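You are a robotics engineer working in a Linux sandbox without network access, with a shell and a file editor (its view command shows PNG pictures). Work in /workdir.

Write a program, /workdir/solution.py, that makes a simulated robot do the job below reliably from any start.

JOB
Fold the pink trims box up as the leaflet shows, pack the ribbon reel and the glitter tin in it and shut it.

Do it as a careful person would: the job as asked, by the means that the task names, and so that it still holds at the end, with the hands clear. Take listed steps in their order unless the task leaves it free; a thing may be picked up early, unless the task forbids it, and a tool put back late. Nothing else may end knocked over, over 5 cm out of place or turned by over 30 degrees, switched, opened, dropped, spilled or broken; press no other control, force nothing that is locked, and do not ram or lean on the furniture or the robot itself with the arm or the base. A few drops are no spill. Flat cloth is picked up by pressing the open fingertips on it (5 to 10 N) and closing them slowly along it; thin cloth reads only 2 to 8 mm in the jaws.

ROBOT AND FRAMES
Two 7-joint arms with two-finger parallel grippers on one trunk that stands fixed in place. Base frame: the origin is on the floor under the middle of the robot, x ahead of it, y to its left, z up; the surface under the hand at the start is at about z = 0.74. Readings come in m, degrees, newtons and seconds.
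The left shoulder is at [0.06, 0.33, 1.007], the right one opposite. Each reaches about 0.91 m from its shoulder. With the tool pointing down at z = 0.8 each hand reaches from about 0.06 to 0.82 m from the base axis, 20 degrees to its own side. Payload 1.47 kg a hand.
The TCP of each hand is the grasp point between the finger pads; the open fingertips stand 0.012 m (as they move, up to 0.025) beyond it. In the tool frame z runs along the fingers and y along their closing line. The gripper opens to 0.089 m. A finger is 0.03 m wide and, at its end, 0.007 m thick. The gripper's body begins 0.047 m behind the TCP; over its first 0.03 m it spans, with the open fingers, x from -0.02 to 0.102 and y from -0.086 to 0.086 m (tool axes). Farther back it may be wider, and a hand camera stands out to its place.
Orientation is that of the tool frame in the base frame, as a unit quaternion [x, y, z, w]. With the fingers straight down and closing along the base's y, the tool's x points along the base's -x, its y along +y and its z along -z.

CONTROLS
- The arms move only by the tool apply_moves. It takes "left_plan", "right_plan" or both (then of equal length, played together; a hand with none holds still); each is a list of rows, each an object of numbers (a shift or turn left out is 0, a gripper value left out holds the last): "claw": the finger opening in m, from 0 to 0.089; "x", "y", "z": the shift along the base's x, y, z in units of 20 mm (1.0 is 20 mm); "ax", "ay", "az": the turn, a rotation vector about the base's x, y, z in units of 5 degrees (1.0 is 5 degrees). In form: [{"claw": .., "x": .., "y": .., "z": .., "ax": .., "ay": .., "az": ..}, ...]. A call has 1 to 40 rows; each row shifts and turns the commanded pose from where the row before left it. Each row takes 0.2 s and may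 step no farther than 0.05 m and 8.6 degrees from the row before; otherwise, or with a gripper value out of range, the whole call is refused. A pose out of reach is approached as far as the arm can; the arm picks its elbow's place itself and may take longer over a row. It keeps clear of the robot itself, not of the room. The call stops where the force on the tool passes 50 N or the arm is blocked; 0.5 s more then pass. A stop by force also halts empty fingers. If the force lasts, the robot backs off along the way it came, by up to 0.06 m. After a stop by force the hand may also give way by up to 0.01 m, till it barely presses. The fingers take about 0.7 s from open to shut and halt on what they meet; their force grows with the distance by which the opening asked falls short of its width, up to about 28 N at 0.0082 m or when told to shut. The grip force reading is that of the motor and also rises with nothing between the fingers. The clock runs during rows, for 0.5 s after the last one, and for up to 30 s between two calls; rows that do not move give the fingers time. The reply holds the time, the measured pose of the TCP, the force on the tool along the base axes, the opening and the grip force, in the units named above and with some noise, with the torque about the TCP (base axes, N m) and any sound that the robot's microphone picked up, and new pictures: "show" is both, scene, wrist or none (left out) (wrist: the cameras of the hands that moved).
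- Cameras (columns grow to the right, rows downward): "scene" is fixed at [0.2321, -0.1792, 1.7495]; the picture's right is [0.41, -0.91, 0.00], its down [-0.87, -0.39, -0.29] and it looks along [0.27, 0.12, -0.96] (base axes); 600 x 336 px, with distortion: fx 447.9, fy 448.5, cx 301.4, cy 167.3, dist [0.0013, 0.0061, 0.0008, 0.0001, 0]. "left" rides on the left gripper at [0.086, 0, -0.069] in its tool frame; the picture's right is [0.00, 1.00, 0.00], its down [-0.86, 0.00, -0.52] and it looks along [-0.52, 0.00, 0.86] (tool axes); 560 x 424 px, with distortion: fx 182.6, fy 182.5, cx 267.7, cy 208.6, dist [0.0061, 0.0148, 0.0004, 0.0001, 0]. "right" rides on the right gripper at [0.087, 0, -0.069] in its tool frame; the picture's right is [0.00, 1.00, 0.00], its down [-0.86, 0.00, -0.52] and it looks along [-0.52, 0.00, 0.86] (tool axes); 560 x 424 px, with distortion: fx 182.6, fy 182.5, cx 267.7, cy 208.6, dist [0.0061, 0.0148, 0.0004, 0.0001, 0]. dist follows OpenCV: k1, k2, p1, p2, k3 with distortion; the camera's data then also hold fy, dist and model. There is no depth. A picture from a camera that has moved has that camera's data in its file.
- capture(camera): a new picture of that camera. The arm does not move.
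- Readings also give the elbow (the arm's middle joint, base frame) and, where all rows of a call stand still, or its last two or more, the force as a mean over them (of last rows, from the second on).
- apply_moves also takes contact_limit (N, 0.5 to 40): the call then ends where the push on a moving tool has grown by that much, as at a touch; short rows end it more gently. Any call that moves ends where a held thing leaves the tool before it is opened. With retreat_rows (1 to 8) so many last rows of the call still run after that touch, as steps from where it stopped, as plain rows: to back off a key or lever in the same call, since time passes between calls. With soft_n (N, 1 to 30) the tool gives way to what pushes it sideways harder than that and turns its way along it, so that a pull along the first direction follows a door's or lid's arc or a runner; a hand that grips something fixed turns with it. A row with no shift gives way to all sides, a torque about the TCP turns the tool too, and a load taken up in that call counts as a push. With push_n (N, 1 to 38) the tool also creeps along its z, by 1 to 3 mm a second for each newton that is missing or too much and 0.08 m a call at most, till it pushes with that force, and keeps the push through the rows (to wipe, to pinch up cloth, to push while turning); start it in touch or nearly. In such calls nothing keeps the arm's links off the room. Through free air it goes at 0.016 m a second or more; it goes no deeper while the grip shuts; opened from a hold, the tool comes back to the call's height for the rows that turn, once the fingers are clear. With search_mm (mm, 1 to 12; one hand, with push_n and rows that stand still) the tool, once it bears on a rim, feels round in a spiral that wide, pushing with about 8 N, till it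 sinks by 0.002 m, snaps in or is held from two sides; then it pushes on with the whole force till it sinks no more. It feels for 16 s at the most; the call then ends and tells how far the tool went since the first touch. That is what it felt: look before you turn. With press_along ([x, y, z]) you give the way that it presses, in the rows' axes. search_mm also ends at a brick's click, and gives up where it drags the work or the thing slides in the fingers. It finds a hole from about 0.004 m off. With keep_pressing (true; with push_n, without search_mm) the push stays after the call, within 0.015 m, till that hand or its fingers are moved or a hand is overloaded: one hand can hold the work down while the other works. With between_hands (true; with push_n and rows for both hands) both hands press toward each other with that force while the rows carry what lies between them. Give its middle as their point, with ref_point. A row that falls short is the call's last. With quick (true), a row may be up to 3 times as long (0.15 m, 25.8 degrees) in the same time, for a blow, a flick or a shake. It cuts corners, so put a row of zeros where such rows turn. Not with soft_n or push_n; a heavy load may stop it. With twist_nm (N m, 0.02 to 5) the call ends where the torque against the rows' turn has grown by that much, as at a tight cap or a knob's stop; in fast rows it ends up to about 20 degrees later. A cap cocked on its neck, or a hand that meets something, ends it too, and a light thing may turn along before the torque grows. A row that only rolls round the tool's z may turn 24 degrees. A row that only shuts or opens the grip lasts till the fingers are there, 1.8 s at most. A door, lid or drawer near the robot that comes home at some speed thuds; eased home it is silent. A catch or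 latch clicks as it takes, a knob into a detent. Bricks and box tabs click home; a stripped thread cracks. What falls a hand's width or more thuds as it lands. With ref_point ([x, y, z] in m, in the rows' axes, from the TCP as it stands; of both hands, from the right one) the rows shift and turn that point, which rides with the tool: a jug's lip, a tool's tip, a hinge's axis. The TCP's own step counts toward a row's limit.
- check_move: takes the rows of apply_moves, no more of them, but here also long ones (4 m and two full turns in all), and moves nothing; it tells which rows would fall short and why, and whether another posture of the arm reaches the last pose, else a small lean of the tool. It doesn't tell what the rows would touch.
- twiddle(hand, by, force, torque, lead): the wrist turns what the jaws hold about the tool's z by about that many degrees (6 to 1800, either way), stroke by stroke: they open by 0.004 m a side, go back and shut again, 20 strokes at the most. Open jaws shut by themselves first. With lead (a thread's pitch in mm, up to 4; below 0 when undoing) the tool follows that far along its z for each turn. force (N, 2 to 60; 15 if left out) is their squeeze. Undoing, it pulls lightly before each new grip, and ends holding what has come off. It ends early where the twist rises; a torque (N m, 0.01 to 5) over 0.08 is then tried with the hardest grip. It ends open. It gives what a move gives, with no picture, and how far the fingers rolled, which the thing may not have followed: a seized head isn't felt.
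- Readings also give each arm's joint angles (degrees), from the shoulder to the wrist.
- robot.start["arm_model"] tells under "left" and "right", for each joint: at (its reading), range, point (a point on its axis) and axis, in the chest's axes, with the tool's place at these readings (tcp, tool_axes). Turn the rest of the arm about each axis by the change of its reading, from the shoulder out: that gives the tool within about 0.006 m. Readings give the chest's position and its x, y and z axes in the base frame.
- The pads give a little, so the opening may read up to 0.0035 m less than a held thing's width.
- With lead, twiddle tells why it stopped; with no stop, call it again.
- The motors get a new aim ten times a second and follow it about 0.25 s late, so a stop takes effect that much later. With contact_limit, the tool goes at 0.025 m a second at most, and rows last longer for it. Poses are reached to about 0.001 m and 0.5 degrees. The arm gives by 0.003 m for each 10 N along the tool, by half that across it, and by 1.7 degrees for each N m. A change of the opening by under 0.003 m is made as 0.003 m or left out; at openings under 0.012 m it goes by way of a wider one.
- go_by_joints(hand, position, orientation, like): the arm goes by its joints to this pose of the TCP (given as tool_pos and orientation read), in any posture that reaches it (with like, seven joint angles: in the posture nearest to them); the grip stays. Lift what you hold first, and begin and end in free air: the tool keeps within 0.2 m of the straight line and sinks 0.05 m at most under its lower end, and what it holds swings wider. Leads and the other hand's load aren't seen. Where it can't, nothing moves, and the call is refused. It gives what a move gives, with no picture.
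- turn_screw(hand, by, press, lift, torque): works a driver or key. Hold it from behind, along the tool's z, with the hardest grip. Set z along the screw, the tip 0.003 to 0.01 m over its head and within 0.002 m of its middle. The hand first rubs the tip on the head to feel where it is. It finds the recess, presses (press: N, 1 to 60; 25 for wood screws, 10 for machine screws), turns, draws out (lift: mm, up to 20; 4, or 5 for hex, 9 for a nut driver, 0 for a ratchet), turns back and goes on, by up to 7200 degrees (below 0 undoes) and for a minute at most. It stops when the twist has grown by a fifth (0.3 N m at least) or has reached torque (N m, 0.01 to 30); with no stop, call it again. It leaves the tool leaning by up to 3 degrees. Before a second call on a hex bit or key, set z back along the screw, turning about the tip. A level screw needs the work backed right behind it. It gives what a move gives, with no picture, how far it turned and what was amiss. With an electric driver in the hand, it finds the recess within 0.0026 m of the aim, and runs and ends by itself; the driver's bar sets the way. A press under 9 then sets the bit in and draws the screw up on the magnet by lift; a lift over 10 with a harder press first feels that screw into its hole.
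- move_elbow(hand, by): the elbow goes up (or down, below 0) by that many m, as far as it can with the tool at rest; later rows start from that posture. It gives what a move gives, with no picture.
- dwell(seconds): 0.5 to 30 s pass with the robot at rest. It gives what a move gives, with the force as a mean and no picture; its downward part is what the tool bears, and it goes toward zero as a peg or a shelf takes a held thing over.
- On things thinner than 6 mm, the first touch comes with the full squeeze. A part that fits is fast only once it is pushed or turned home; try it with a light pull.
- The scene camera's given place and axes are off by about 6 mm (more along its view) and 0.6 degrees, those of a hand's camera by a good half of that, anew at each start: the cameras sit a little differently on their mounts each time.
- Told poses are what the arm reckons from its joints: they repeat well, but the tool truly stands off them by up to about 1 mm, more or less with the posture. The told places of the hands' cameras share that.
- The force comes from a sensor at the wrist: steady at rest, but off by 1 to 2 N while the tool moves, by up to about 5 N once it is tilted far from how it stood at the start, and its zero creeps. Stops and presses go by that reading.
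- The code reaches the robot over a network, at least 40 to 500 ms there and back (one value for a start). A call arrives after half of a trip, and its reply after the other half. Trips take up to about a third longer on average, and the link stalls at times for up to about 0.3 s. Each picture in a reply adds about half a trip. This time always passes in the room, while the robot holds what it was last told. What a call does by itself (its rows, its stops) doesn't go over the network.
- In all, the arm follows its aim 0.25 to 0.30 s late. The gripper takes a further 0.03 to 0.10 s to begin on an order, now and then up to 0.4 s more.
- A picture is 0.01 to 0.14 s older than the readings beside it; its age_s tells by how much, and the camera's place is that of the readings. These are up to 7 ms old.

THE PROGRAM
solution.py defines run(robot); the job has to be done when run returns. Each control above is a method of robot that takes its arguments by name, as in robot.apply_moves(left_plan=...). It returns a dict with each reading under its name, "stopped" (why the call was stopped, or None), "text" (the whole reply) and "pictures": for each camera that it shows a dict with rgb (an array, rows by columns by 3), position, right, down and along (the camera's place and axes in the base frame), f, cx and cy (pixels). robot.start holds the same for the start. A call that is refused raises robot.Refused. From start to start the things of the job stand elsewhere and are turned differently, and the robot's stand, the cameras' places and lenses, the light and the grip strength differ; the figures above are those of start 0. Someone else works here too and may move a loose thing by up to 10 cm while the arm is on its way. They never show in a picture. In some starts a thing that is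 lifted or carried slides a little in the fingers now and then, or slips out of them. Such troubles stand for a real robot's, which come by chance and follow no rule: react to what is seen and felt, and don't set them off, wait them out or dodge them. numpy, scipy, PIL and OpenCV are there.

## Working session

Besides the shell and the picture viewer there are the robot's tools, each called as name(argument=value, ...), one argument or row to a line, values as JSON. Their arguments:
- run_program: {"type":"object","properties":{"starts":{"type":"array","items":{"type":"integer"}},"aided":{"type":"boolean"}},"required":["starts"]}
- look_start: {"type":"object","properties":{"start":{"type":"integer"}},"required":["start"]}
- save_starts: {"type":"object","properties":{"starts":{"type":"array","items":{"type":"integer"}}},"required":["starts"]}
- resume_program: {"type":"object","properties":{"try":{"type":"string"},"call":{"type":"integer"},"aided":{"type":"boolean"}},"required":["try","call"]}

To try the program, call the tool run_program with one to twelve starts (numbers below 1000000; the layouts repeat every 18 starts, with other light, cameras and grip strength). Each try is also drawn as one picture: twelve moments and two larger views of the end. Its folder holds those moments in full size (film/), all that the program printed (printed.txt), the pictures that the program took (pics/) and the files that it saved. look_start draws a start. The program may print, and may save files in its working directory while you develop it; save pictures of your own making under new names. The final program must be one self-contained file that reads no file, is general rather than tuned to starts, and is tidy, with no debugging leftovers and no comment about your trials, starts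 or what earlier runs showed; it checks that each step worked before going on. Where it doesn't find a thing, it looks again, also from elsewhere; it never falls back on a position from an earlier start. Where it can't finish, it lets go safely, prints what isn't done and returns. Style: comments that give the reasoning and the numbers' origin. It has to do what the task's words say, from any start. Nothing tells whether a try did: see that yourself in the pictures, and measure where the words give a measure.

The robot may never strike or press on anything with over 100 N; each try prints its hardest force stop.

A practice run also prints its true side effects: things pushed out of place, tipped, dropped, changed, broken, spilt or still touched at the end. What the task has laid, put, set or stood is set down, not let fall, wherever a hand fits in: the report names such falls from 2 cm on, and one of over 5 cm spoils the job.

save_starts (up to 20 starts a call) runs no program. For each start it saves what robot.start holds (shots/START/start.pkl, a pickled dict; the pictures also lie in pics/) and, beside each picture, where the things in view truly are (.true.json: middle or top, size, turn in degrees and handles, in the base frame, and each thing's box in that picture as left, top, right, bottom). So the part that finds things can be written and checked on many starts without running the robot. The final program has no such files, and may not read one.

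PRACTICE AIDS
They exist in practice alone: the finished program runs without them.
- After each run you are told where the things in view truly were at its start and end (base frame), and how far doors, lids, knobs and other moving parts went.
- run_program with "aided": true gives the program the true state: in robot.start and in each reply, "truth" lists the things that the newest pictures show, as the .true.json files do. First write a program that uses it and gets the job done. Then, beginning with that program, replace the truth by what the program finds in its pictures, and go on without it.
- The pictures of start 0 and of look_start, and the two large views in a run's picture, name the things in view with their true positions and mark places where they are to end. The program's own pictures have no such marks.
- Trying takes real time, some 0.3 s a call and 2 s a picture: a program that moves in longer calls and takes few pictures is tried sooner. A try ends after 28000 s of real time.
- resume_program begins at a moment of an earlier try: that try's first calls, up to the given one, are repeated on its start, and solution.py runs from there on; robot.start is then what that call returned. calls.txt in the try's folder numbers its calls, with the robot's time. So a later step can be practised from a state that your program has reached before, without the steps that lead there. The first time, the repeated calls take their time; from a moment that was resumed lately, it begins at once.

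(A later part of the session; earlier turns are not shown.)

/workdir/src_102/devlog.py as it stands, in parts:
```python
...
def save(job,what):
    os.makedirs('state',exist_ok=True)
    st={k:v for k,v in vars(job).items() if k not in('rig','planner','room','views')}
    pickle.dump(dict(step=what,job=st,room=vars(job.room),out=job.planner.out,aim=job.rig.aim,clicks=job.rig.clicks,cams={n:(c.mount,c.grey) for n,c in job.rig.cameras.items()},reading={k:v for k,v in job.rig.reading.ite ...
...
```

View /workdir/m2.png

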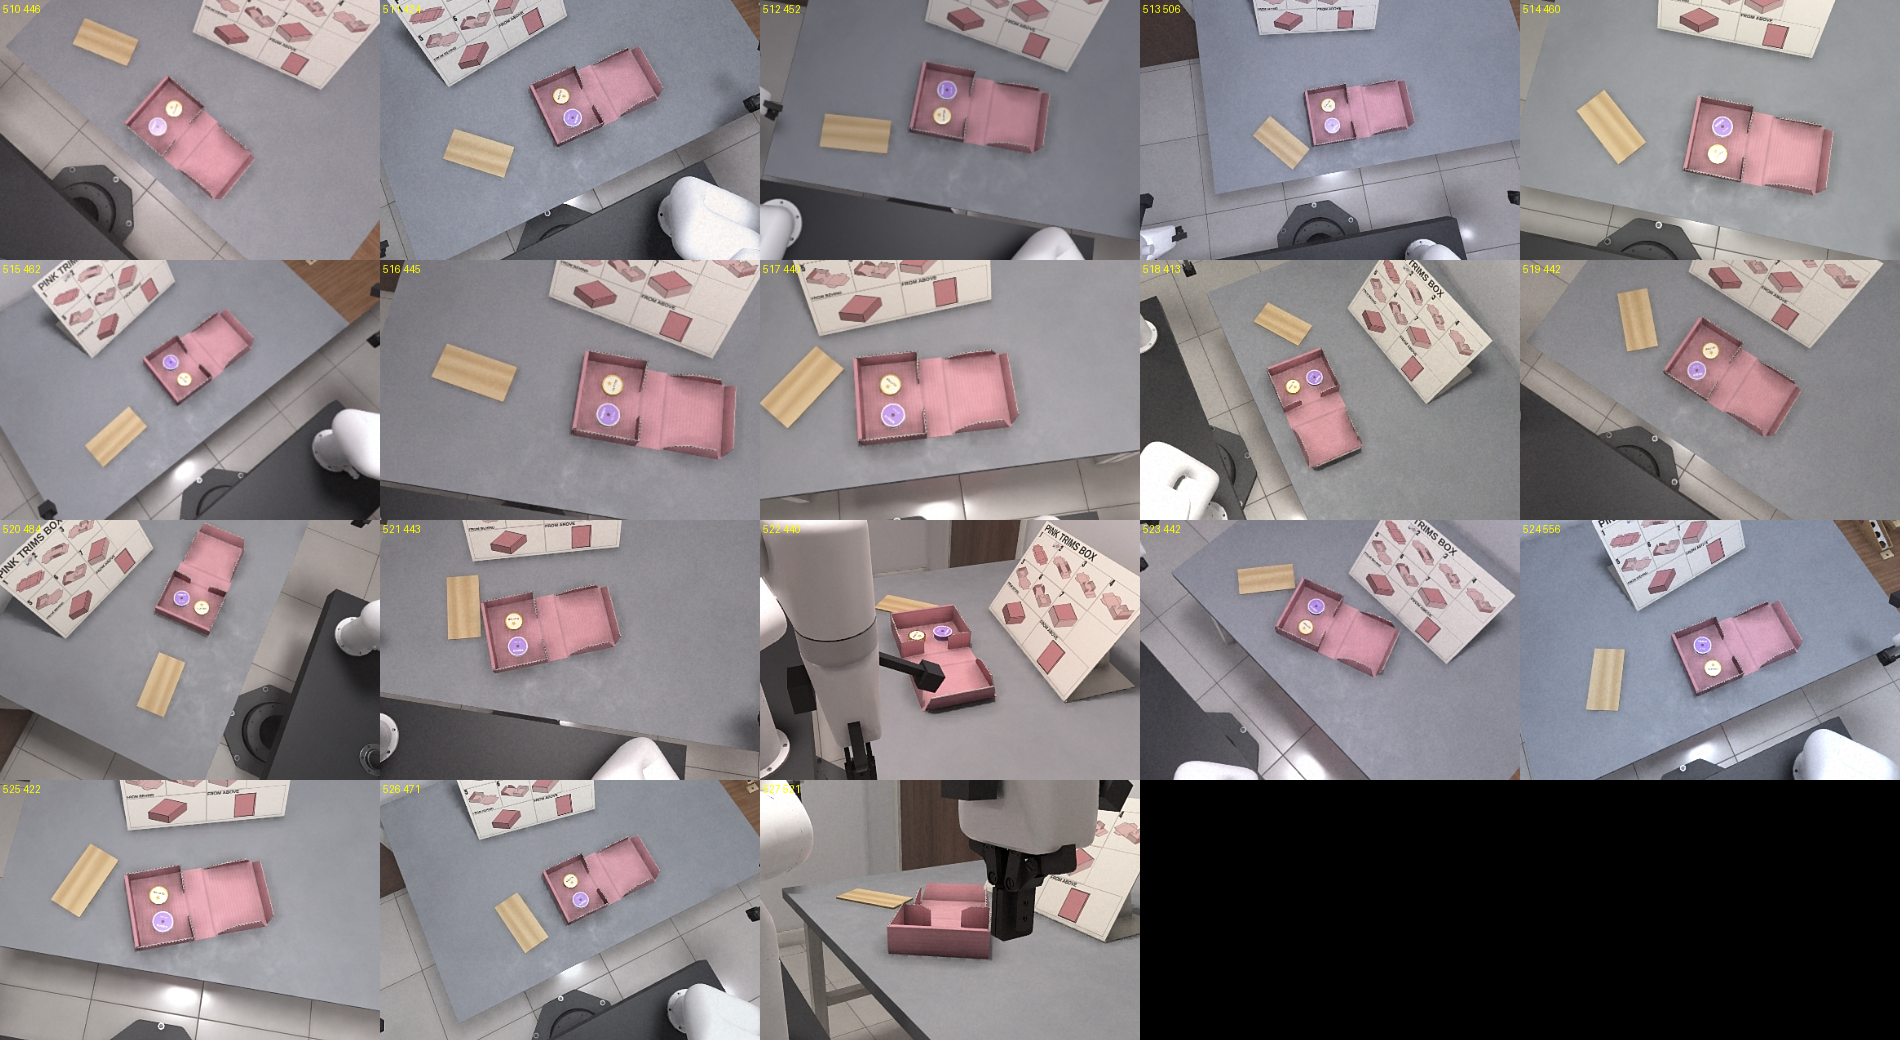

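```bash
cd /workdir && python - <<'EOF'
from PIL import Image,ImageDraw
d='runs/103_start527/pics/'
names=['524_left','222_left','229_right','244_scene','251_left','257_right','266_scene','273_left','279_right','293_scene','300_left','306_right','318_scene','325_left','331_right','344_scene']
m=Image.new('RGB',(4*480,4*330))
for i,n in enumerate(names):
    im=Image.open(d+n+'.png').convert('RGB')
    if 'scene' in n: im=im.crop((180,110,420,275)).resize((480,330))
    else: im=im.crop((40,30,520,360))
    ImageDraw.Draw(im).text((3,3),n,fill='yellow'); m.paste(im,((i%4)*480,(i//4)*330))
m.save('m.png')
EOF
sed -n 195,250p runs/103_start527/calls.txt
```

```text
195 442.5 s capture
196 443.6 s apply_moves
197 445.1 s apply_moves
198 449.1 s apply_moves
199 450.6 s apply_moves
200 452.0 s apply_moves
201 453.3 s apply_moves
202 457.9 s apply_moves
203 460.6 s apply_moves
204 462.0 s apply_moves
205 464.3 s go_by_joints
206 466.3 s apply_moves
207 468.5 s apply_moves
208 472.7 s go_by_joints
209 472.9 s capture
210 474.5 s apply_moves
211 477.1 s go_by_joints
212 477.4 s capture
213 480.7 s go_by_joints
214 482.1 s apply_moves
215 485.1 s go_by_joints
216 485.4 s capture
217 486.7 s apply_moves
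218 489.2 s apply_moves
219 492.3 s apply_moves
220 494.6 s apply_moves
221 496.2 s go_by_joints
222 496.5 s capture
223 497.6 s apply_moves
224 504.6 s apply_moves
225 506.1 s apply_moves
226 508.6 s go_by_joints
227 510.6 s apply_moves
228 512.3 s apply_moves
229 515.4 s go_by_joints
230 515.7 s capture
231 517.3 s apply_moves
232 519.8 s go_by_joints
233 520.0 s capture
234 523.5 s go_by_joints
235 524.9 s apply_moves
236 528.3 s go_by_joints
237 528.5 s capture
238 530.1 s apply_moves
239 532.6 s apply_moves
240 535.7 s apply_moves
241 537.2 s apply_moves
242 539.9 s go_by_joints
243 540.1 s capture
244 542.1 s apply_moves
245 551.5 s apply_moves
246 553.8 s apply_moves
247 557.0 s apply_moves
248 559.0 s apply_moves
249 560.9 s apply_moves
250 562.9 s apply_moves
```

View /workdir/m.png

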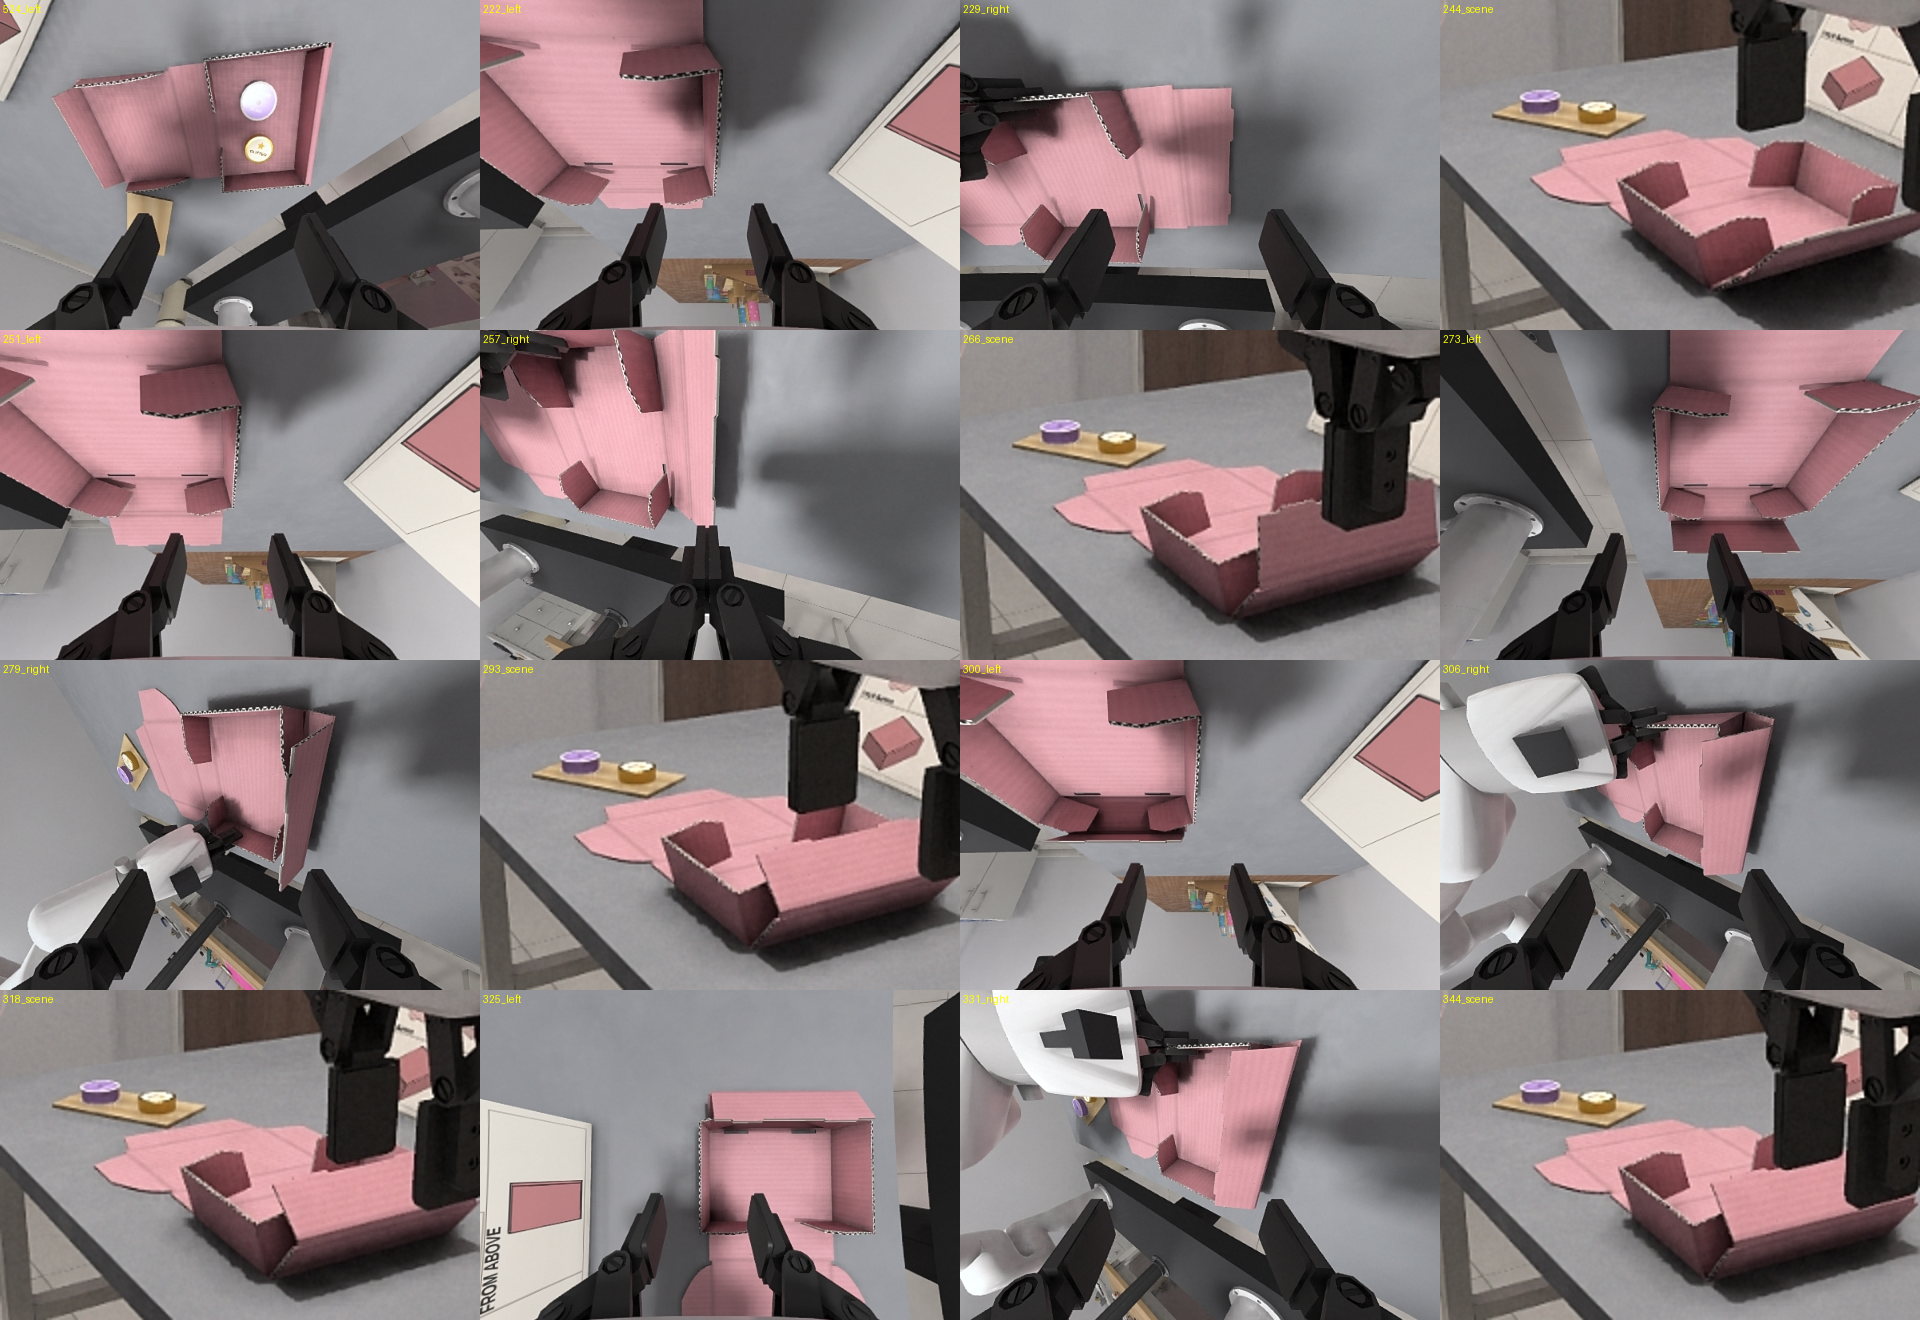

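```bash
cd /workdir && sed -n 705,835p solution.py; sed -n 985,1190p solution.py
```

```text
ROW_KEYS = ("x", "y", "z", "ax", "ay", "az")
SHIFT_UNIT, TURN_UNIT = 20.0, 5.0


class Rig:
    """The robot in room coordinates, with a record of the poses last asked of it."""

    def __init__(self, robot):
        self.robot = robot
        self.reading = robot.start
        self.arms = {hand: Arm(robot.start, hand) for hand in HANDS}
        self.aim = {hand: self.pose(hand) for hand in HANDS}
        self.cameras = {}
        self.clicks = 0

    def pose(self, hand):
        p = np.array(self.reading[hand + "_tool_pos"]) * 1000 - TABLE * Z
        R = Rotation.from_quat(self.reading[hand + "_orientation"]).as_matrix()
        return Way(p, R, float(np.clip(self.reading[hand + "_width"] * 1000, 0, OPEN)))

    def force(self, hand):
        return np.array(self.reading[hand + "_wrist_force"])

    def joints(self, hand):
        return np.array(self.reading[hand + "_joint angles"])

    def note(self, reading):
        self.reading = reading
        self.clicks += sum(line.count("click") for line in reading["text"].splitlines() if "heard" in line)

    def view(self, name, picture=None):
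        picture = picture or self.robot.capture(camera=name)["pictures"][name]
        if name not in self.cameras:
            self.cameras[name] = Camera(name, picture)
        balls = [np.column_stack([self.arms[hand].balls(self.joints(hand), self.pose(hand).width)[0], ARM_RADII])
                 for hand in HANDS]
        return View(self.cameras[name], picture, np.vstack(balls))

    def rows(self, hand, ways, step, swing):
        """Rows through the poses, each with the number of the pose it leads to. The robot keeps
        two decimals, so the rows are rounded here and what is lost is carried on to the next."""
        p, R, width = self.aim[hand][:3]
        rows = []
        for number, way in enumerate(ways):
            p0, R0 = p, R
            spin = Rotation.from_matrix(way.R @ R0.T).as_rotvec(degrees=True)
            count = int(max(way.rows, np.ceil(np.linalg.norm(way.p - p0) / step),
                            np.ceil(np.linalg.norm(spin) / swing)))
            for part in np.arange(1, count + 1) / count:
                goal = Rotation.from_rotvec(spin * part, degrees=True) * Rotation.from_matrix(R0 @ R.T)
                shift = np.round((p0 + (way.p - p0) * part - p) / SHIFT_UNIT, 2)
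                twist = np.round(goal.as_rotvec(degrees=True) / TURN_UNIT, 2)
                p = p + shift * SHIFT_UNIT
                R = Rotation.from_rotvec(twist * TURN_UNIT, degrees=True).as_matrix() @ R
                row = dict(zip(ROW_KEYS, map(float, [*shift, *twist])))
                if abs(way.width - width) > 0.6:
                    row["claw"] = round(float(np.clip(way.width, 0, OPEN)) / 1000, 4)
                rows.append((row, number))
            width = way.width
        return rows, Way(p, R, width)

    def move(self, hand, ways, step=35, swing=8, holding=False, **options):
        """Take a hand through poses. Tells whether a touch that was asked for ended the move;
        any other stop is a Miss."""
        for _ in range(12):
            rows, end = self.rows(hand, ways, step, swing)
            for first in range(0, len(rows), 40):
                plan = [row for row, _ in rows[first:first + 40]]
                self.note(self.robot.apply_moves(**{hand + "_plan": plan}, **options))
                text = self.reading["text"]
                if self.reading["stopped"] or "out of reach" in text:
                    break
            else:
                # A hand that presses finds its own depth.
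                self.aim[hand] = self.pose(hand)._replace(width=end.width) if "push_n" in options else end
                return False
            self.aim[hand] = self.pose(hand)
            if "as much as was asked" in text:
                self.aim[hand] = self.aim[hand]._replace(width=end.width)
                return True
            # Card that pries at empty fingers passes for a held thing that is lost again.
            row = re.search(r"stopped in row (\d+)", text)
            if holding or "left the tool" not in text or not row:
                break
            ways = ways[rows[min(first + int(row[1]), len(rows)) - 1][1]:]
        raise Miss(f"the {hand} hand was stopped: {self.reading['stopped'] or 'out of reach'}")

    def shift(self, hand, by, width=None, rows=1, **options):
        aim = self.aim[hand]
        return self.move(hand, [Way(aim.p + by, aim.R, aim.width if width is None else width, rows)], **options)

    def strive(self, hand, by):
        """Shift a hand as far as its arm reaches. Tells whether that was all the way."""
        try:
            self.shift(hand, by)
        except Miss:
            if self.reading["stopped"]:
                raise
            return False
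        return True

    def jump(self, hand, way, joints):
        """Go to a pose by the joints, in the given posture."""
        try:
            self.note(self.robot.go_by_joints(
                hand=hand, position=[float(v) for v in (way.p + TABLE * Z) / 1000],
                orientation=[float(v) for v in Rotation.from_matrix(way.R).as_quat()],
                like=[float(v) for v in joints]))
        except self.robot.Refused as refusal:
            raise Miss(f"the {hand} arm found no way: {refusal}") from None
        if self.reading["stopped"]:
            self.aim[hand] = self.pose(hand)
            raise Miss(f"the {hand} arm was stopped: {self.reading['stopped']}")
        self.aim[hand] = way._replace(width=self.aim[hand].width)

    def wait(self, seconds):
        for part in np.diff(np.append(np.arange(0, seconds, 30), seconds)):
            self.note(self.robot.dwell(seconds=float(part)))


# ---------------------------------------------------------------------------------------
# Choosing hands and postures, and getting there.

SWIVELS = (0, -35, 35, -65, 65)
# Where each hand waits: on its own side, above everything but the leaflet.
PARKS = {"left": (300, 350, 230), "right": (240, -560, 230)}
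GOOD = 35.0  # so many degrees or mm to spare are as good as any more


class Room:
    """What stands in the way: the leaflet, and upright blocks (place, half sizes, height)."""


class Edge(namedtuple("Edge", "hinge out length along camera")):
    """A free edge, `length` out from its crease, as one finger of an open hand lifts it.
    `along` is the way of that finger's rear corner, `camera` the side of the hand's camera."""

    def scooping(self, corner, depth, z, tilt, roll, yaw, rows):
        """The pad's front (-1) or rear (1) corner, `depth` in from the edge and z above the table."""
        sense = np.cross(self.out, self.along) @ Z
        R = turn(Z, yaw * sense) @ lean(self.out, tilt) @ lean(self.along, roll) @ upright(self.camera)
        point = self.hinge + (self.length - depth) * self.out + 15 * corner * self.along + z * Z
        return pad_at(point, R, OPEN, self.out, rows, corner * self.along)

    def beside(self, depth, z):
        """The pad faces the edge, with its front corner lowest and nearest."""
        return self.scooping(-1, depth, z, 6, -3, -5, 3)

    def under(self, depth, z):
        """Card that lies flat offers no gap. But pressed against the edge, the front corner
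        lifts it by friction as the finger rolls; the rear corner stays on the table, is then
        turned in under the lifted edge, and takes it on its leaning pad."""
        return [self.scooping(-1, depth, z + 30 * sin(14), 13, 14, -5, 3),
                self.scooping(1, depth + 1, z + 1.3, 22, 14, 3, 2),
                self.scooping(1, depth + 2.5, z + 4, 25, 7, 2, 2)]

    def point(self, angle, radius):
        """A point on the panel's outer face when it stands at an angle."""
        return (self.hinge + self.out * (radius * cos(angle) + CARD / 2 * sin(angle))
                + Z * (CARD / 2 + radius * sin(angle) - CARD / 2 * cos(angle)))

    def carrying(self, angle, rows=1):
        """The pad leans 25 degrees under the edge, with its end a little below it, and keeps
        3 mm of push in hand for the give of the arm."""
        slope = max(angle, 65)
        inset = min(1, 0.3 + angle / 45) * (6 + 0.06 * self.length)
        end = self.point(angle, self.length) - inset * (cos(slope) * self.out + sin(slope) * Z) - 3 * self.out
        return pad_at(end, lean(self.out, 25) @ upright(self.camera), OPEN, self.out, rows)

    def arc(self, first, last):
        """From the first angle to the last: in steps of 8 mm while the edge is low, then longer."""
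        angles = [first]
        while angles[-1] < last:
            step = np.degrees(8 / self.length) if len(angles) < 5 else min(12, np.degrees(28 / self.length))
            angles.append(min(last, angles[-1] + step))
        return [self.carrying(angle) for angle in angles]

    def pressing(self, angle, tilt=10, rows=2):
        """The shut fingers on the outer face, 9 mm from the edge."""
        return tips_at(self.point(angle, self.length - 9), lean(self.out, tilt) @ upright(self.camera), 0, rows)

    def changing_over(self):
        """From carrying the edge, up and round to the outside of it with the fingers shut."""
        outside = self.pressing(35, 15)
        outside = outside._replace(p=outside.p + 14 * self.out)
        return [raised(self.carrying(45), 45), raised(outside, 50)._replace(rows=5), outside]


def ear_way(side, end, R, angle, rows=2):
    """Shut fingers against an ear that is folded in by an angle, 38 mm from its crease."""
    along = end * V * cos(angle) - side * U * sin(angle)
    normal = side * U * cos(angle) + end * V * sin(angle)
    # The two fingers together are 30 by 22 mm across, and their last 32 mm are beside the ear.
    clear = CARD / 2 + np.abs(normal @ R) @ [15, 11, 16]
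    middle = [side * SIDE_HINGE, end * EAR_HINGE, 38] + 38 * along + clear * normal
    return tips_at(middle + 16 * R[:, 2], R, 0, rows)


def on_front_wall(angle, radius):
    return Edge(-WALL_HINGE * V, -V, 0, U, U).point(angle, radius)


def on_inner_wall(angle, radius=40):
    """A point on the inner wall, bent by an angle from the upright front wall. The 7 mm of
    the wall's top take the first 80% of the bend."""
    top = min(90, 0.8 * angle)
    return np.array([0, -WALL_HINGE + 7.2 * sin(top) + radius * sin(angle) - CARD / 2 * cos(angle),
                     WALL_HEIGHT + 1 + 7.2 * cos(top) + radius * cos(angle) + CARD / 2 * sin(angle)])


def jaws_at(front, rear, camera, rows=2):
    """The ends of the two pads at two points, the one before the other."""
    span = rear - front
    R = lean(-V, np.degrees(np.arctan2(span[2], span[1]))) @ upright(camera)
    return tips_at((front + rear) / 2, R, np.linalg.norm(span), rows)


def creasing_ways(camera, angles):
    """Shut fingers push the straight front wall upright, and take the inner wall over the ears.
    Let go, all would spring back; so the rear finger stays on the inner wall while the front
    one opens, passes over the top and comes down before the front wall."""
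    def behind(edge, depth, gap=-3):
        R = lean(-V, 20) @ upright(camera)
        return tips_at(edge + depth * R[:, 2] - (11 + gap) * np.cross(R[:, 2], -U), R, 0, 2)

    def shut(point, angle, tilt):
        # The shut fingers are 10 mm thick at their end, and 22 mm from 6 mm above it.
        facing = np.array([0, -cos(angle), sin(angle)])
        clear = max(5 * abs(cos(angle + tilt)), 11 * abs(cos(angle + tilt)) - 6 * abs(sin(angle + tilt)))
        return tips_at(point + clear * facing, lean(-V, tilt) @ upright(camera), 0, 2)

    # The fingers reach well below the edge and then rise faster than it, so that their friction
    # pulls the wall straight. A push along the wall would buckle it at the wrong crease.
    R, shift = fold(angles)["inner wall"]
    edge = R @ (-FRONT_EDGE * V) + shift
    slope = np.degrees(np.arctan2(edge[2], -edge[1] - WALL_HINGE))
    ways = [behind(edge, 29, 11)]
    ways += [behind(on_front_wall(angle, FRONT_EDGE - WALL_HINGE), depth)
             for angle, depth in zip(np.linspace(min(slope, 60), 65, 3), (29, 25, 21))]
    ways += [shut(on_front_wall(angle, 94), angle - 90, tilt) for angle, tilt in ((76, 20), (90, 10))]
    # The finger stays 18 mm from the inner wall's edge, for once it slips off, the walls collapse.
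    ways += [shut(on_inner_wall(angle, 33), angle, tilt) for angle, tilt in (
        (25, 5), (50, 5), (70, 0), (90, 0), (105, 0), (120, 0), (135, -4), (150, -8),
        (150, -8), (135, -12), (122, -17), (110, -22))]
    # The fingers are quicker than the arm, so they open by only 6 mm a row.
    return ways + [pad_at(on_inner_wall(110, 32), lean(-V, tilt) @ upright(camera), width, V) for tilt, width in (
        *((-22, width) for width in range(14, 51, 6)), (-20, 56), (-5, 56), (10, 56), (25, 56))]


def roof_ways(camera, angles):
    """For a wall that was creased before and stands like a roof: the open hand comes over its
    ridge and stands it upright with the front pad."""
    wall = np.clip(angles["front wall"], 30, 85)
    R = lean(-V, 40) @ upright(camera)
    start = pad_at(on_front_wall(wall, 36) - 12 * (cos(40) * V + sin(40) * Z), R, OPEN, -V)
    ways = [start._replace(p=start.p - 45 * R[:, 2]), start]
    ways += [pad_at(on_front_wall(angle, 38), R, OPEN, -V, 4) for angle in np.linspace(wall, 90, 4)]
    return ways + [jaws_at(on_front_wall(90, low), on_inner_wall(angle), camera, 8)
                   for angle, low in ((55, 26), (80, 20), (100, 13))]


def closing_ways(camera):
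    """The jaws close the two walls like a book."""
    return [*(jaws_at(on_front_wall(90, low), on_inner_wall(angle, radius), camera, 3)
              for angle, radius, low in ((112, 39, 12), (124, 41, 9), (136, 44, 5))), astride(camera, 35, 3)]


def astride(camera, width, rows=2):
    """The jaws round the foot of the rolled wall, 2.5 mm above the base; the front pad stays at
    the wall, whose three layers (wall, ears, inner wall) stop them."""
    front = on_front_wall(90, CARD + 1)
    return jaws_at(front, front + max(width, 3 * CARD) * V, camera, rows)._replace(width=width)


def aside(ways, u, tilt, v=0):
    """The same poses shifted by u and v, leaning along the front wall about a corner of the tips."""
    return [tips_at(way.p + tip_reach(way.width) * way.R[:, 2] + [u, v, 15 * abs(sin(tilt))],
                    lean(U, tilt) @ way.R, way.width, way.rows) for way in ways]


def on_lid(angle, radius, depth=-CARD / 2, wall=90):
    """A point `radius` from the lid's crease and `depth` under it, with the back wall at `wall`."""
    slope = wall + angle
    return np.array([0, WALL_HINGE + WALL_HEIGHT * cos(wall) + radius * cos(slope) - depth * sin(slope),
                     CARD / 2 + WALL_HEIGHT * sin(wall) + radius * sin(slope) + depth * cos(slope)])


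def lid_way(camera, angle, radius, tilt, width=OPEN, rows=2, wall=90):
    """The rear finger's pad on the outside of the lid, the hand leaning to the front."""
    return pad_at(on_lid(angle, radius, wall=wall), lean(-V, tilt) @ upright(camera), width, V, rows)


def swing_way(camera, wall, angle):
    """That pad near the edge of a lid that is still steep. The hand leans with the lid, so
    that the other finger stays off the flap."""
    return lid_way(camera, angle, 119, np.clip((wall + angle) / 2 - 55, -25, 10), wall=wall)


def tuck_way(camera, angle, flap=138):
    """One pad on the lid and the other on its flap, about equally far from the crease so that
    the card does not slip out. From 100 degrees on the flap passes inside the front wall; the
    rest allows for the give of the pads, and for 2.6 degrees for each mm that the box is off."""
    radius = np.interp(flap, (60, 95, 128), (36, 33, 28))
    return jaws_at(on_lid(angle, 134.5 + radius * cos(flap), radius * sin(flap)), on_lid(angle, 101), camera)


def pressing_poses(points):
    """Poses of a shut hand whose fingertips rest on the given points, leaning every way."""
    for point, tilt, toward, camera in product(points, (20, 32, 44), range(0, 360, 30), range(0, 360, 45)):
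        R = lean(heading(toward), tilt) @ upright(heading(camera))
        # The two shut fingertips make a face of 30 by 10 mm, which touches with its lowest corner.
        low = R @ [-15 * np.sign(R[2, 0].round(3)), -5 * np.sign(R[2, 1].round(3)), 0]
        yield tips_at(point - low, R, 0), point, tilt


def view_way(target, side, tilt, height):
    """A hand's camera above a target, to the given side of it. The fingers hide what lies more
    than 40 degrees ahead of straight down and the picture ends 18 degrees behind, so the target
    is put 15 degrees ahead."""
    R = lean(side, tilt) @ upright(side)
    eye = target + height * Z + side * height * np.tan(np.radians(15 + tilt))
    return Way(eye - R @ CAMERA_MOUNT, R, OPEN)


# ---------------------------------------------------------------------------------------
# What all steps have in common: looking at the box, holding it, and moving it within reach.

ATTEMPTS = 6
DOWN = [0.0, 0.0, -1.0]
EASY = 18.0  # with less to spare than this, the box is first slid to a handier place
# Where the hands look from when a thing is not in the pictures so far.
LOOKOUTS = [((430, -180), U), ((430, 150), U), ((620, -150), -U), ((600, 150), -U), ((380, -380), U)]

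# Where the box is held, and which side is pinched there (0: it is pressed down instead).
Hold = namedtuple("Hold", "point side")
```

```bash
cd /workdir && sed -n 1191,1523p solution.py; ls; ls tmp | head -100
```

```text
class Bench:
    def __init__(self, robot):
        self.rig, self.room = Rig(robot), Room()
        self.planner = Planner(self.rig, self.room)
        self.box = self.board = None
        self.angles = {}  # of the panels that are off the table
        self.outcomes = []  # how the last attempt may have left them, the hoped-for way first
        self.views = []  # from the last survey
        self.pinching = None  # the hand that has a side between its fingers, and that side
        self.carrying = None  # the hand that has the reel or the tin, and a pose over a place for it
        self.stowed = []  # where in the box things have been set down
        self.attempt = 0
        self.dice = np.random.default_rng(0)

    def angle(self, name):
        return self.angles.get(name, 0)

    def go(self, hand, ways, **options):
        return self.rig.move(hand, [self.box.carry(way) for way in ways], **options)

    def top(self):
        """A height at which a hand passes over the card."""
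        return 55 + max(25, *(card_points({**self.angles, **state}, 60)[:, 2].max() for state in ({}, *self.outcomes)))

    def hover(self, way, top=None):
        return raised(way, max(0, (top or self.top()) - underside(way)))

    def put_down(self):
        """Take what is carried to the place meant for it, and lower it until it touches."""
        hand, over = self.carrying
        pose = self.rig.pose(hand)
        if pose.width > DISC_WIDTH - 6:
            self.rig.move(hand, [raised(over, max(0, pose.p[2] - over.p[2])), over], holding=True)
            self.rig.shift(hand, (tip_reach(pose.width) - over.p[2]) * Z, contact_limit=3, holding=True)
            self.rig.shift(hand, 0, pose.width + 12)
        self.carrying = None

    def let_go(self):
        """Put down what is carried, free the card and send both hands away."""
        if self.carrying:
            self.put_down()
        if self.pinching:
            hand = self.pinching[0]
            self.planner.withdraw(self.top(), keep=hand)
            self.rig.shift(hand, 0, 46, rows=4)
            self.pinching = None
        self.planner.withdraw(self.top())

    # -- looking

    def look_at(self, target, sides, height=300, hands=HANDS, slant=0):
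        """A picture of a spot in the room from above, if possible from one of the given sides
        and with the hand leaning by `slant`."""
        height = max(height, self.top() + 110)
        options = [Option([view_way(np.array([*target[:2], 0]), heading(angle), tilt, height)], angle,
                          0.4 * abs(tilt - slant) + 15 * (1 - max(heading(angle) @ side for side in sides)))
                   for angle, tilt in product(range(0, 360, 15), (0, 15, 30))]
        for tries_left in (2, 1, 0):
            choice = self.planner.choose(Place(0, 0, 0), options, hands=hands).work
            self.planner.withdraw(self.top())
            try:
                self.planner.enter(Place(0, 0, 0), choice)
                return self.rig.view(choice.hand)
            except Miss:
                if not (choice and tries_left):
                    raise
                # The robot's own guard may refuse a pose close to its body; so look from elsewhere.
                options = [option for option in options if abs(wrap(option.detail - choice.option.detail)) > 40]

    def seek(self, what, find, least, views):
        """Find a thing in the views, or else in further ones taken from elsewhere."""
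        place, score = find(views)
        for target, side in LOOKOUTS:
            if score >= least:
                break
            views = [*views[-2:], self.look_at(target, [side])]
            place, score = find(views)
        if score < least:
            raise GiveUp(f"the {what} is nowhere to be seen")
        return place

    def look_round(self):
        """Find everything. The flat blank, seen from several sides, also tells how the cameras
        sit on their mounts."""
        self.let_go()
        views = [self.rig.view("scene")]
        box = self.seek("box", lambda views: find_box(views, {}), 0.85, views)
        for hand, angle in product(HANDS, (0, 120, 240)):
            views.append(self.look_at(box.to_room(60 * V), [heading(angle)], hands=[hand]))
        box = find_box(views[1:], {})[0]
        box, _, share = fit_box(views, box, {}, list(self.rig.cameras.values()), (16, 12, 9, 6, 4, 3, 3))
        if share < 0.85:
            for camera in self.rig.cameras.values():
                camera.mount = np.zeros(6)
            raise Miss("the pictures of the blank do not agree")
        self.room.leaflet = self.seek("leaflet", find_leaflet, 0.55, views)
        self.note_board(self.seek("board", find_board, 0.8, views))
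        self.room.table_front = min(self.board.to_room(rectangle(*BOARD_HALF, 90))[:, 0].min(), box.x - 110)
        self.box = box

    def note_board(self, board, load=DISC_HEIGHT):
        """Hands and box keep clear of the board, and of `load` mm over it."""
        self.board = board
        self.room.blocks["board"] = board, BOARD_HALF, BOARD_TOP + load

    def survey(self):
        """With the hands away, see where the box is and what the last attempt did to it."""
        for _ in range(ATTEMPTS):
            try:
                self.let_go()
                sides = [self.box.R @ U, self.box.R @ -U]
                views = [self.rig.view("scene"), self.look_at(self.box.to_room(50 * V), sides)]
                if self.outcomes and "lid" in self.outcomes[0]:  # from above, a raised lid is seen edge on
                    views += [self.look_at(self.box, [side], 200, slant=30) for side in sides]
                state, box, fitted, share = recognise(views, self.box, self.angles, self.outcomes or [{}])
                if share > 0.7:
                    self.angles.update({name: fitted.get(name, 0) for name in state})
                    self.box, self.outcomes, self.views = box, [], views
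                    board, score = find_board(views[:2])  # someone may have moved it
                    if score > 0.85:
                        self.note_board(board)
                    return
                self.box = self.seek("box", lambda views: find_box(views, {**self.angles, **state}), 0.7, views)
            except Miss as miss:
                print(f"While looking at the box: {miss}.")
        raise GiveUp("the box does not look as it should")

    def glance(self, hand, ignore=9):
        """From just above the work: is the box still there? One close picture may be off by up to
        8 mm where raised card fills it, so shifts below `ignore` are put down to the picture."""
        angles = dict(self.angles)
        if self.pinching:
            angles[named(self.pinching[1]) + " side"] = 90
        views = [self.rig.view(hand)]
        box, fitted, share = max((fit_box(views, self.box, angles, reaches=reaches)
                                  for reaches in ((5, 3, 3), (12, 9, 6, 4, 3))), key=lambda fit: fit[2])
        shift = np.subtract(box, self.box)
        size = np.linalg.norm(shift * [1, 1, 2])  # a degree is 2 mm at the rim
        if share < 0.55 or size > 15:
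            raise Miss("the box is not where it was")
        if size > ignore:
            # As a rule such a picture is good to 2 mm and a survey to 1, so small shifts count for little.
            self.box = Place(*(self.box + shift * size ** 2 / (size ** 2 + 2.5 ** 2)))

    # -- holding

    def raised_card(self, sweeps):
        card = np.vstack([card_points({**self.angles, **state}, 12) for state in ({}, *sweeps)])
        return card[card[:, 2] > 12]

    def presses(self, points, sweeps):
        """Ways of pressing on one of the points, clear of the card in the states `sweeps`."""
        poses, top = list(pressing_poses(np.array(points, float))), self.top()
        room = gaps(hand_balls(*zip(*(way[:3] for way, _, _ in poses))), HAND_RADII, self.raised_card(sweeps))
        return [Option([self.hover(way, top), way], Hold(point, 0), 0.12 * tilt + max(0, 20 - 2 * gap))
                for (way, point, tilt), gap in zip(poses, room) if gap > 0]

    def pinches(self, sides, spots, toward, tilts, sweeps=()):
        """Ways of pinching a side at one of the spots (v, z), the hand leaning along it."""
        options, top = [], self.top()
        width = 36 if is_rolled(self.angles) else 56  # once locked, the sides stand upright
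        for side in sides:
            card = self.raised_card([{**state, named(side) + " side": 90} for state in ({}, *sweeps)])
            # The fingers straddle their own wall, upright or still leaning outward.
            others = card[card[:, 0] * side < SIDE_HINGE - 14]
            for (v, z), tilt, camera in product(spots, tilts, (V, -V)):
                point, R = np.array([side * SIDE_HINGE, v, z]), lean(toward, tilt) @ upright(camera)
                wide, shut = tips_at(point + 3 * side * U, R, width), tips_at(point, R, 0, 3)
                balls = hand_balls(*zip(wide[:3], shut[:3]))
                gap = min(gaps(balls[:, :FINGER_BALLS], HAND_RADII[:FINGER_BALLS] - 3, others).min(),
                          gaps(balls[:, FINGER_BALLS:], HAND_RADII[FINGER_BALLS:], card).min())
                if gap > -2:
                    options.append(Option([self.hover(wide, top), wide, shut], Hold(point, side),
                                          0.12 * abs(tilt) + max(0, 10 - 2 * gap)))
        return options

    def press(self, hand, pose, force):
        if self.go(hand, [raised(pose, 62)]) or self.go(hand, [raised(pose, 3)], contact_limit=5):
            raise Miss("the holding hand met something on its way down")
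        free = self.rig.force(hand)
        press = dict(push_n=force, keep_pressing=True, press_along=DOWN)
        self.rig.shift(hand, 0, rows=4, **press)
        # A leaning hand also pushes sideways, which would use up the friction; it gives 1 mm for 2 N.
        self.rig.shift(hand, (self.rig.force(hand) - free) * [0.5, 0.5, 0], rows=3, **press)

    def pinch(self, hand, side, wide, shut):
        if self.go(hand, [raised(wide, 45)]) or self.go(hand, [wide], contact_limit=5):
            raise Miss("the holding hand met something on its way down")
        self.pinching = hand, side
        # The fingertips reach farther as they close, so the hand backs off step by step.
        closing = [Way(wide.p + (shut.p - wide.p) * np.sqrt(part), wide.R, wide.width * (1 - part))
                   for part in (0.2, 0.4, 0.6, 0.75)]
        self.go(hand, [*closing, shut])
        if not 1.5 < self.rig.pose(hand).width < 7:
            raise Miss("the fingers did not get hold of the side")

    def plan(self, works, holds=None, pairing=None, movable=True):
        """Choose how to do a thing; if it is hard to reach, slide the box to a better place first.
        Later attempts add chance to the handicaps, so that they try other ways."""
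        def shaken(options):
            return [option._replace(handicap=option.handicap + self.dice.uniform(0, 8 * self.attempt))
                    for option in options]

        top = self.top()
        works = shaken([option._replace(ways=[self.hover(option.ways[0], top), *option.ways]) for option in works])
        holds = holds and shaken(holds)
        plan = self.planner.choose(self.box, works, holds, pairing)
        if movable and plan.spare < EASY and self.raised_sides():
            best, way_there = plan.spare + 8, None
            for route in self.routes():
                spare = self.planner.choose(route[-1], works, holds, pairing).spare
                if spare > best:
                    best, way_there = spare, route
                if best > EASY + 8:
                    break
            if way_there:
                self.drag(way_there)
                plan = self.planner.choose(self.box, works, holds, pairing)
        return plan

    def set_up(self, works, holds=None, pairing=None, press=22, movable=True):
        """Take hold of the box, and bring the working hand over the start of its path."""
        work, hold, _ = self.plan(works, holds, pairing, movable)
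        self.planner.withdraw(self.top())
        if hold:
            self.planner.enter(self.box, hold)
            self.glance(hold.hand)
            if hold.option.detail.side:
                self.pinch(hold.hand, hold.option.detail.side, *hold.option.ways[1:])
            else:
                self.press(hold.hand, hold.option.ways[1], press)
        self.planner.enter(self.box, work)
        # A press shifts the box by up to 6 mm. A pinch does not; but once the walls are locked,
        # the close picture of the lid is the better one.
        refine = hold and (not hold.option.detail.side or is_rolled(self.angles))
        self.glance(work.hand, 0 if refine else 9)
        self.go(work.hand, work.option.ways[:1])
        return work.hand, work.option.detail

    # -- moving the box

    def raised_sides(self):
        return [side for side in (1, -1) if self.angle(named(side) + " side") > 55]

    def clearances(self, places):
        """For rows of x, y and yaw: the gap between the card and the other things."""
        x, y, yaw = np.transpose(places)[:, :, None]
        u, v, z = card_points(self.angles, 30).T
        spots = np.dstack([x + cos(yaw) * u - sin(yaw) * v, y + sin(yaw) * u + cos(yaw) * v, z + 0 * x])
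        return self.room.gaps(spots).min(1)

    def routes(self):
        """Clear routes to some different places for the box, the handiest first. By the arms'
        model, all steps are easy with the box square to the robot, 450 mm ahead, its lid 160 mm
        to the right or 80 mm to the left, and 225 mm or more before the leaflet."""
        square = self.box.yaw - wrap(2 * self.box.yaw) / 2
        places = np.array(list(product(np.arange(self.room.table_front + 110, 660, 15), range(-360, 120, 15),
                                       square + np.array([0, -20, 20, -40, 40]))))
        places = places[self.clearances(places) > 15]
        x, y, yaw = places.T
        cramping = np.maximum(0, 225 + self.room.leaflet.from_room(places * [1, 1, 0])[:, 0])
        costs = np.abs(x - 450) + np.abs(y + 40 + 70 * cos(square)) + 2 * np.abs(yaw - square) + 2 * cramping
        parts = np.linspace(0, 1, 7)[1:, None]
        start = np.array(self.box)
        least = min(8, self.clearances([start])[0])
        for _ in range(14):
            if not np.isfinite(costs).any():
                return
            goal = places[costs.argmin()]
            costs[np.linalg.norm((places - goal) * [1, 1, 2.4], axis=1) < 45] = np.inf
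            for bulge in product((0, -20, 20, -45), (0, -25, 25, -55)):
                route = start + (goal - start) * parts + 4 * parts * (1 - parts) * [*bulge, 0]
                if self.clearances(route).min() >= least:
                    yield [Place(*place) for place in route]
                    break

    def drag(self, route):
        """Take the box by a raised side and slide it along a route."""
        def along(way):
            return [Way(self.box.from_room(place.to_room(way.p)), self.box.R.T @ place.R @ way.R, way.width)
                    for place in route]

        pinches = self.pinches(self.raised_sides(), [(0, 28)], V, (0, -20, 20))
        hand, (side, wide, shut) = self.set_up([
            Option([wide, shut, *along(shut)[1::2], along(above)[-1]], (hold.side, wide, shut), handicap)
            for (above, wide, shut), hold, handicap, _ in pinches], movable=False)
        self.pinch(hand, side, wide, shut)
        self.go(hand, along(raised(shut, 0.5)), step=15, swing=2)
        self.box = route[-1]
        self.survey()

    def until(self, what, done, attempt):
        """Make attempts at a step until it is seen to be done."""
        self.planner.failed = []
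        for self.attempt in range(ATTEMPTS):
            if done():
                return
            try:
                attempt()
            except Miss as miss:
                print(f"While trying to {what}: {miss}.")
                self.planner.failed.append(self.planner.latest)
            if self.box:
                self.survey()
        if not done():
            raise GiveUp(f"{ATTEMPTS} attempts to {what} failed")


# ---------------------------------------------------------------------------------------
# The leaflet's steps. A crease springs back by about half of the most that it was bent; by
# 42% if it is kept there for 5 s, and by 40% after 20 s. So panels are bent too far and kept so.

WALL_MIDDLE = -68 * V  # of the rolled front wall
CREASED = {"front wall": 50, "wall top": 56, "inner wall": 38}
SHUT = {"back wall": 88, "lid": 90, "lid flap": 90, "left lid wing": 90, "right lid wing": 90,
        "left back ear": 90, "right back ear": 90}


def lever(edge, points):
    """A handicap for holding where the push on an edge would turn the box about the hold."""
    return 0.1 * np.abs(np.cross(points - edge.hinge, edge.out)[:, 2])


def edge_options(hinges, out, length, peak, extra=lambda edge: [], alone=0):
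    """The ways of lifting an edge at one of several places."""
    along = np.cross(Z, out)
    edges = [Edge(np.array(hinge), out, length, a * along, c * along)
             for hinge, a, c in product(hinges, (1, -1), (1, -1))]
    return [Option([edge.beside(-5, 0), *edge.under(5, 0)[:2], raised(edge.carrying(45), 70),
                    *map(edge.carrying, np.linspace(30, peak, 3)), *extra(edge)], edge, 0, alone)
            for edge in edges]


__pycache__
m.png
m2.png
mont.py
old
ops.py
pics
runs
shots
solution.py
src
src_062
src_066
src_075
src_077
src_093
src_102
start0
tmp
vis.py
xl.py
__pycache__
all_scene.png
armov.py
brd.py
brd2.py
build.py
built.py
built_075.py
cent.py
cent2.py
col.py
dat.py
driver.py
ends.py
faults.py
final.py
final_094.py
final_102.py
g1.py
g2.pkl
g2.py
g3.pkl
g3.py
gl.py
gl.txt
items.py
j1.py
last.txt
left0.png
left1.png
lock.py
lock2.py
lock3.py
m.png
m2.png
meet.py
moved.py
packed.py
probe.py
probe2.py
probe3.py
probe4.py
probe5.py
queue
r1.txt
r2.txt
r3.py
rec.py
right0.png
right1.png
rnd.py
rollmap.py
s1.txt
s2.txt
scan.py
scenes0.png
scenes1.png
scoops.py
scoops.txt
seen.py
seq.py
seqA.txt
seqA2.txt
seqB.txt
seqB2.txt
sh.sh
sum.py
sw.py
t1.py
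t2.py
t3.py
v1.py
v2.py
v3.py
v4.py
v5.py
v6.py
v7.py
```

```bash
cd /workdir && cat tmp/driver.py | head -150; cat tmp/build.py; ls src; cat tmp/sh.sh
```

```text
import sys; sys.path.insert(0,'/workdir/src')
from g_job import *
Dev.tries=6
import re,sys
out=[]
for name in "a_geom b_arm b_sight c_rig d_plan e_moves f_bench g_job".split():
    lines=[]
    for line in open(f'/workdir/src/{name}.py').read().split('\n'):
        if line.strip()=='#DEV': break
        if re.match(r'from \w+ import \*',line) or line.rstrip().endswith('#DEV') or line.strip()=='FITLOG(locals())': continue
        lines.append(line.replace(', show="wrist"',''))
    out.append('\n'.join(lines).strip('\n'))
text='\n\n\n'.join(out)+'\n'
open(sys.argv[1] if len(sys.argv)>1 else '/workdir/tmp/built.py','w').write(text)
print(text.count('\n'),'lines')
__pycache__
a_geom.py
b_arm.py
b_sight.py
c_rig.py
d_plan.py
devlog.py
e_moves.py
f_bench.py
g_job.py
#!/bin/bash
# sh.sh run from to
awk "/$2/,/$3/" /workdir/runs/$1/dev.txt | grep -v jump | sed 's/LBE=[0-9]* //; s/RBE=[0-9]* //; s/; the commanded pose is now the measured one//; s/the force on the tool passed its limit at/LIMIT/; s/(the readings are from after the stop)//; s/stopped in row/row/; s/the held thing left the tool/LEFT/; s/ (left hand)//; s/ (right hand)//' | cut -c1-${4:-170}
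```

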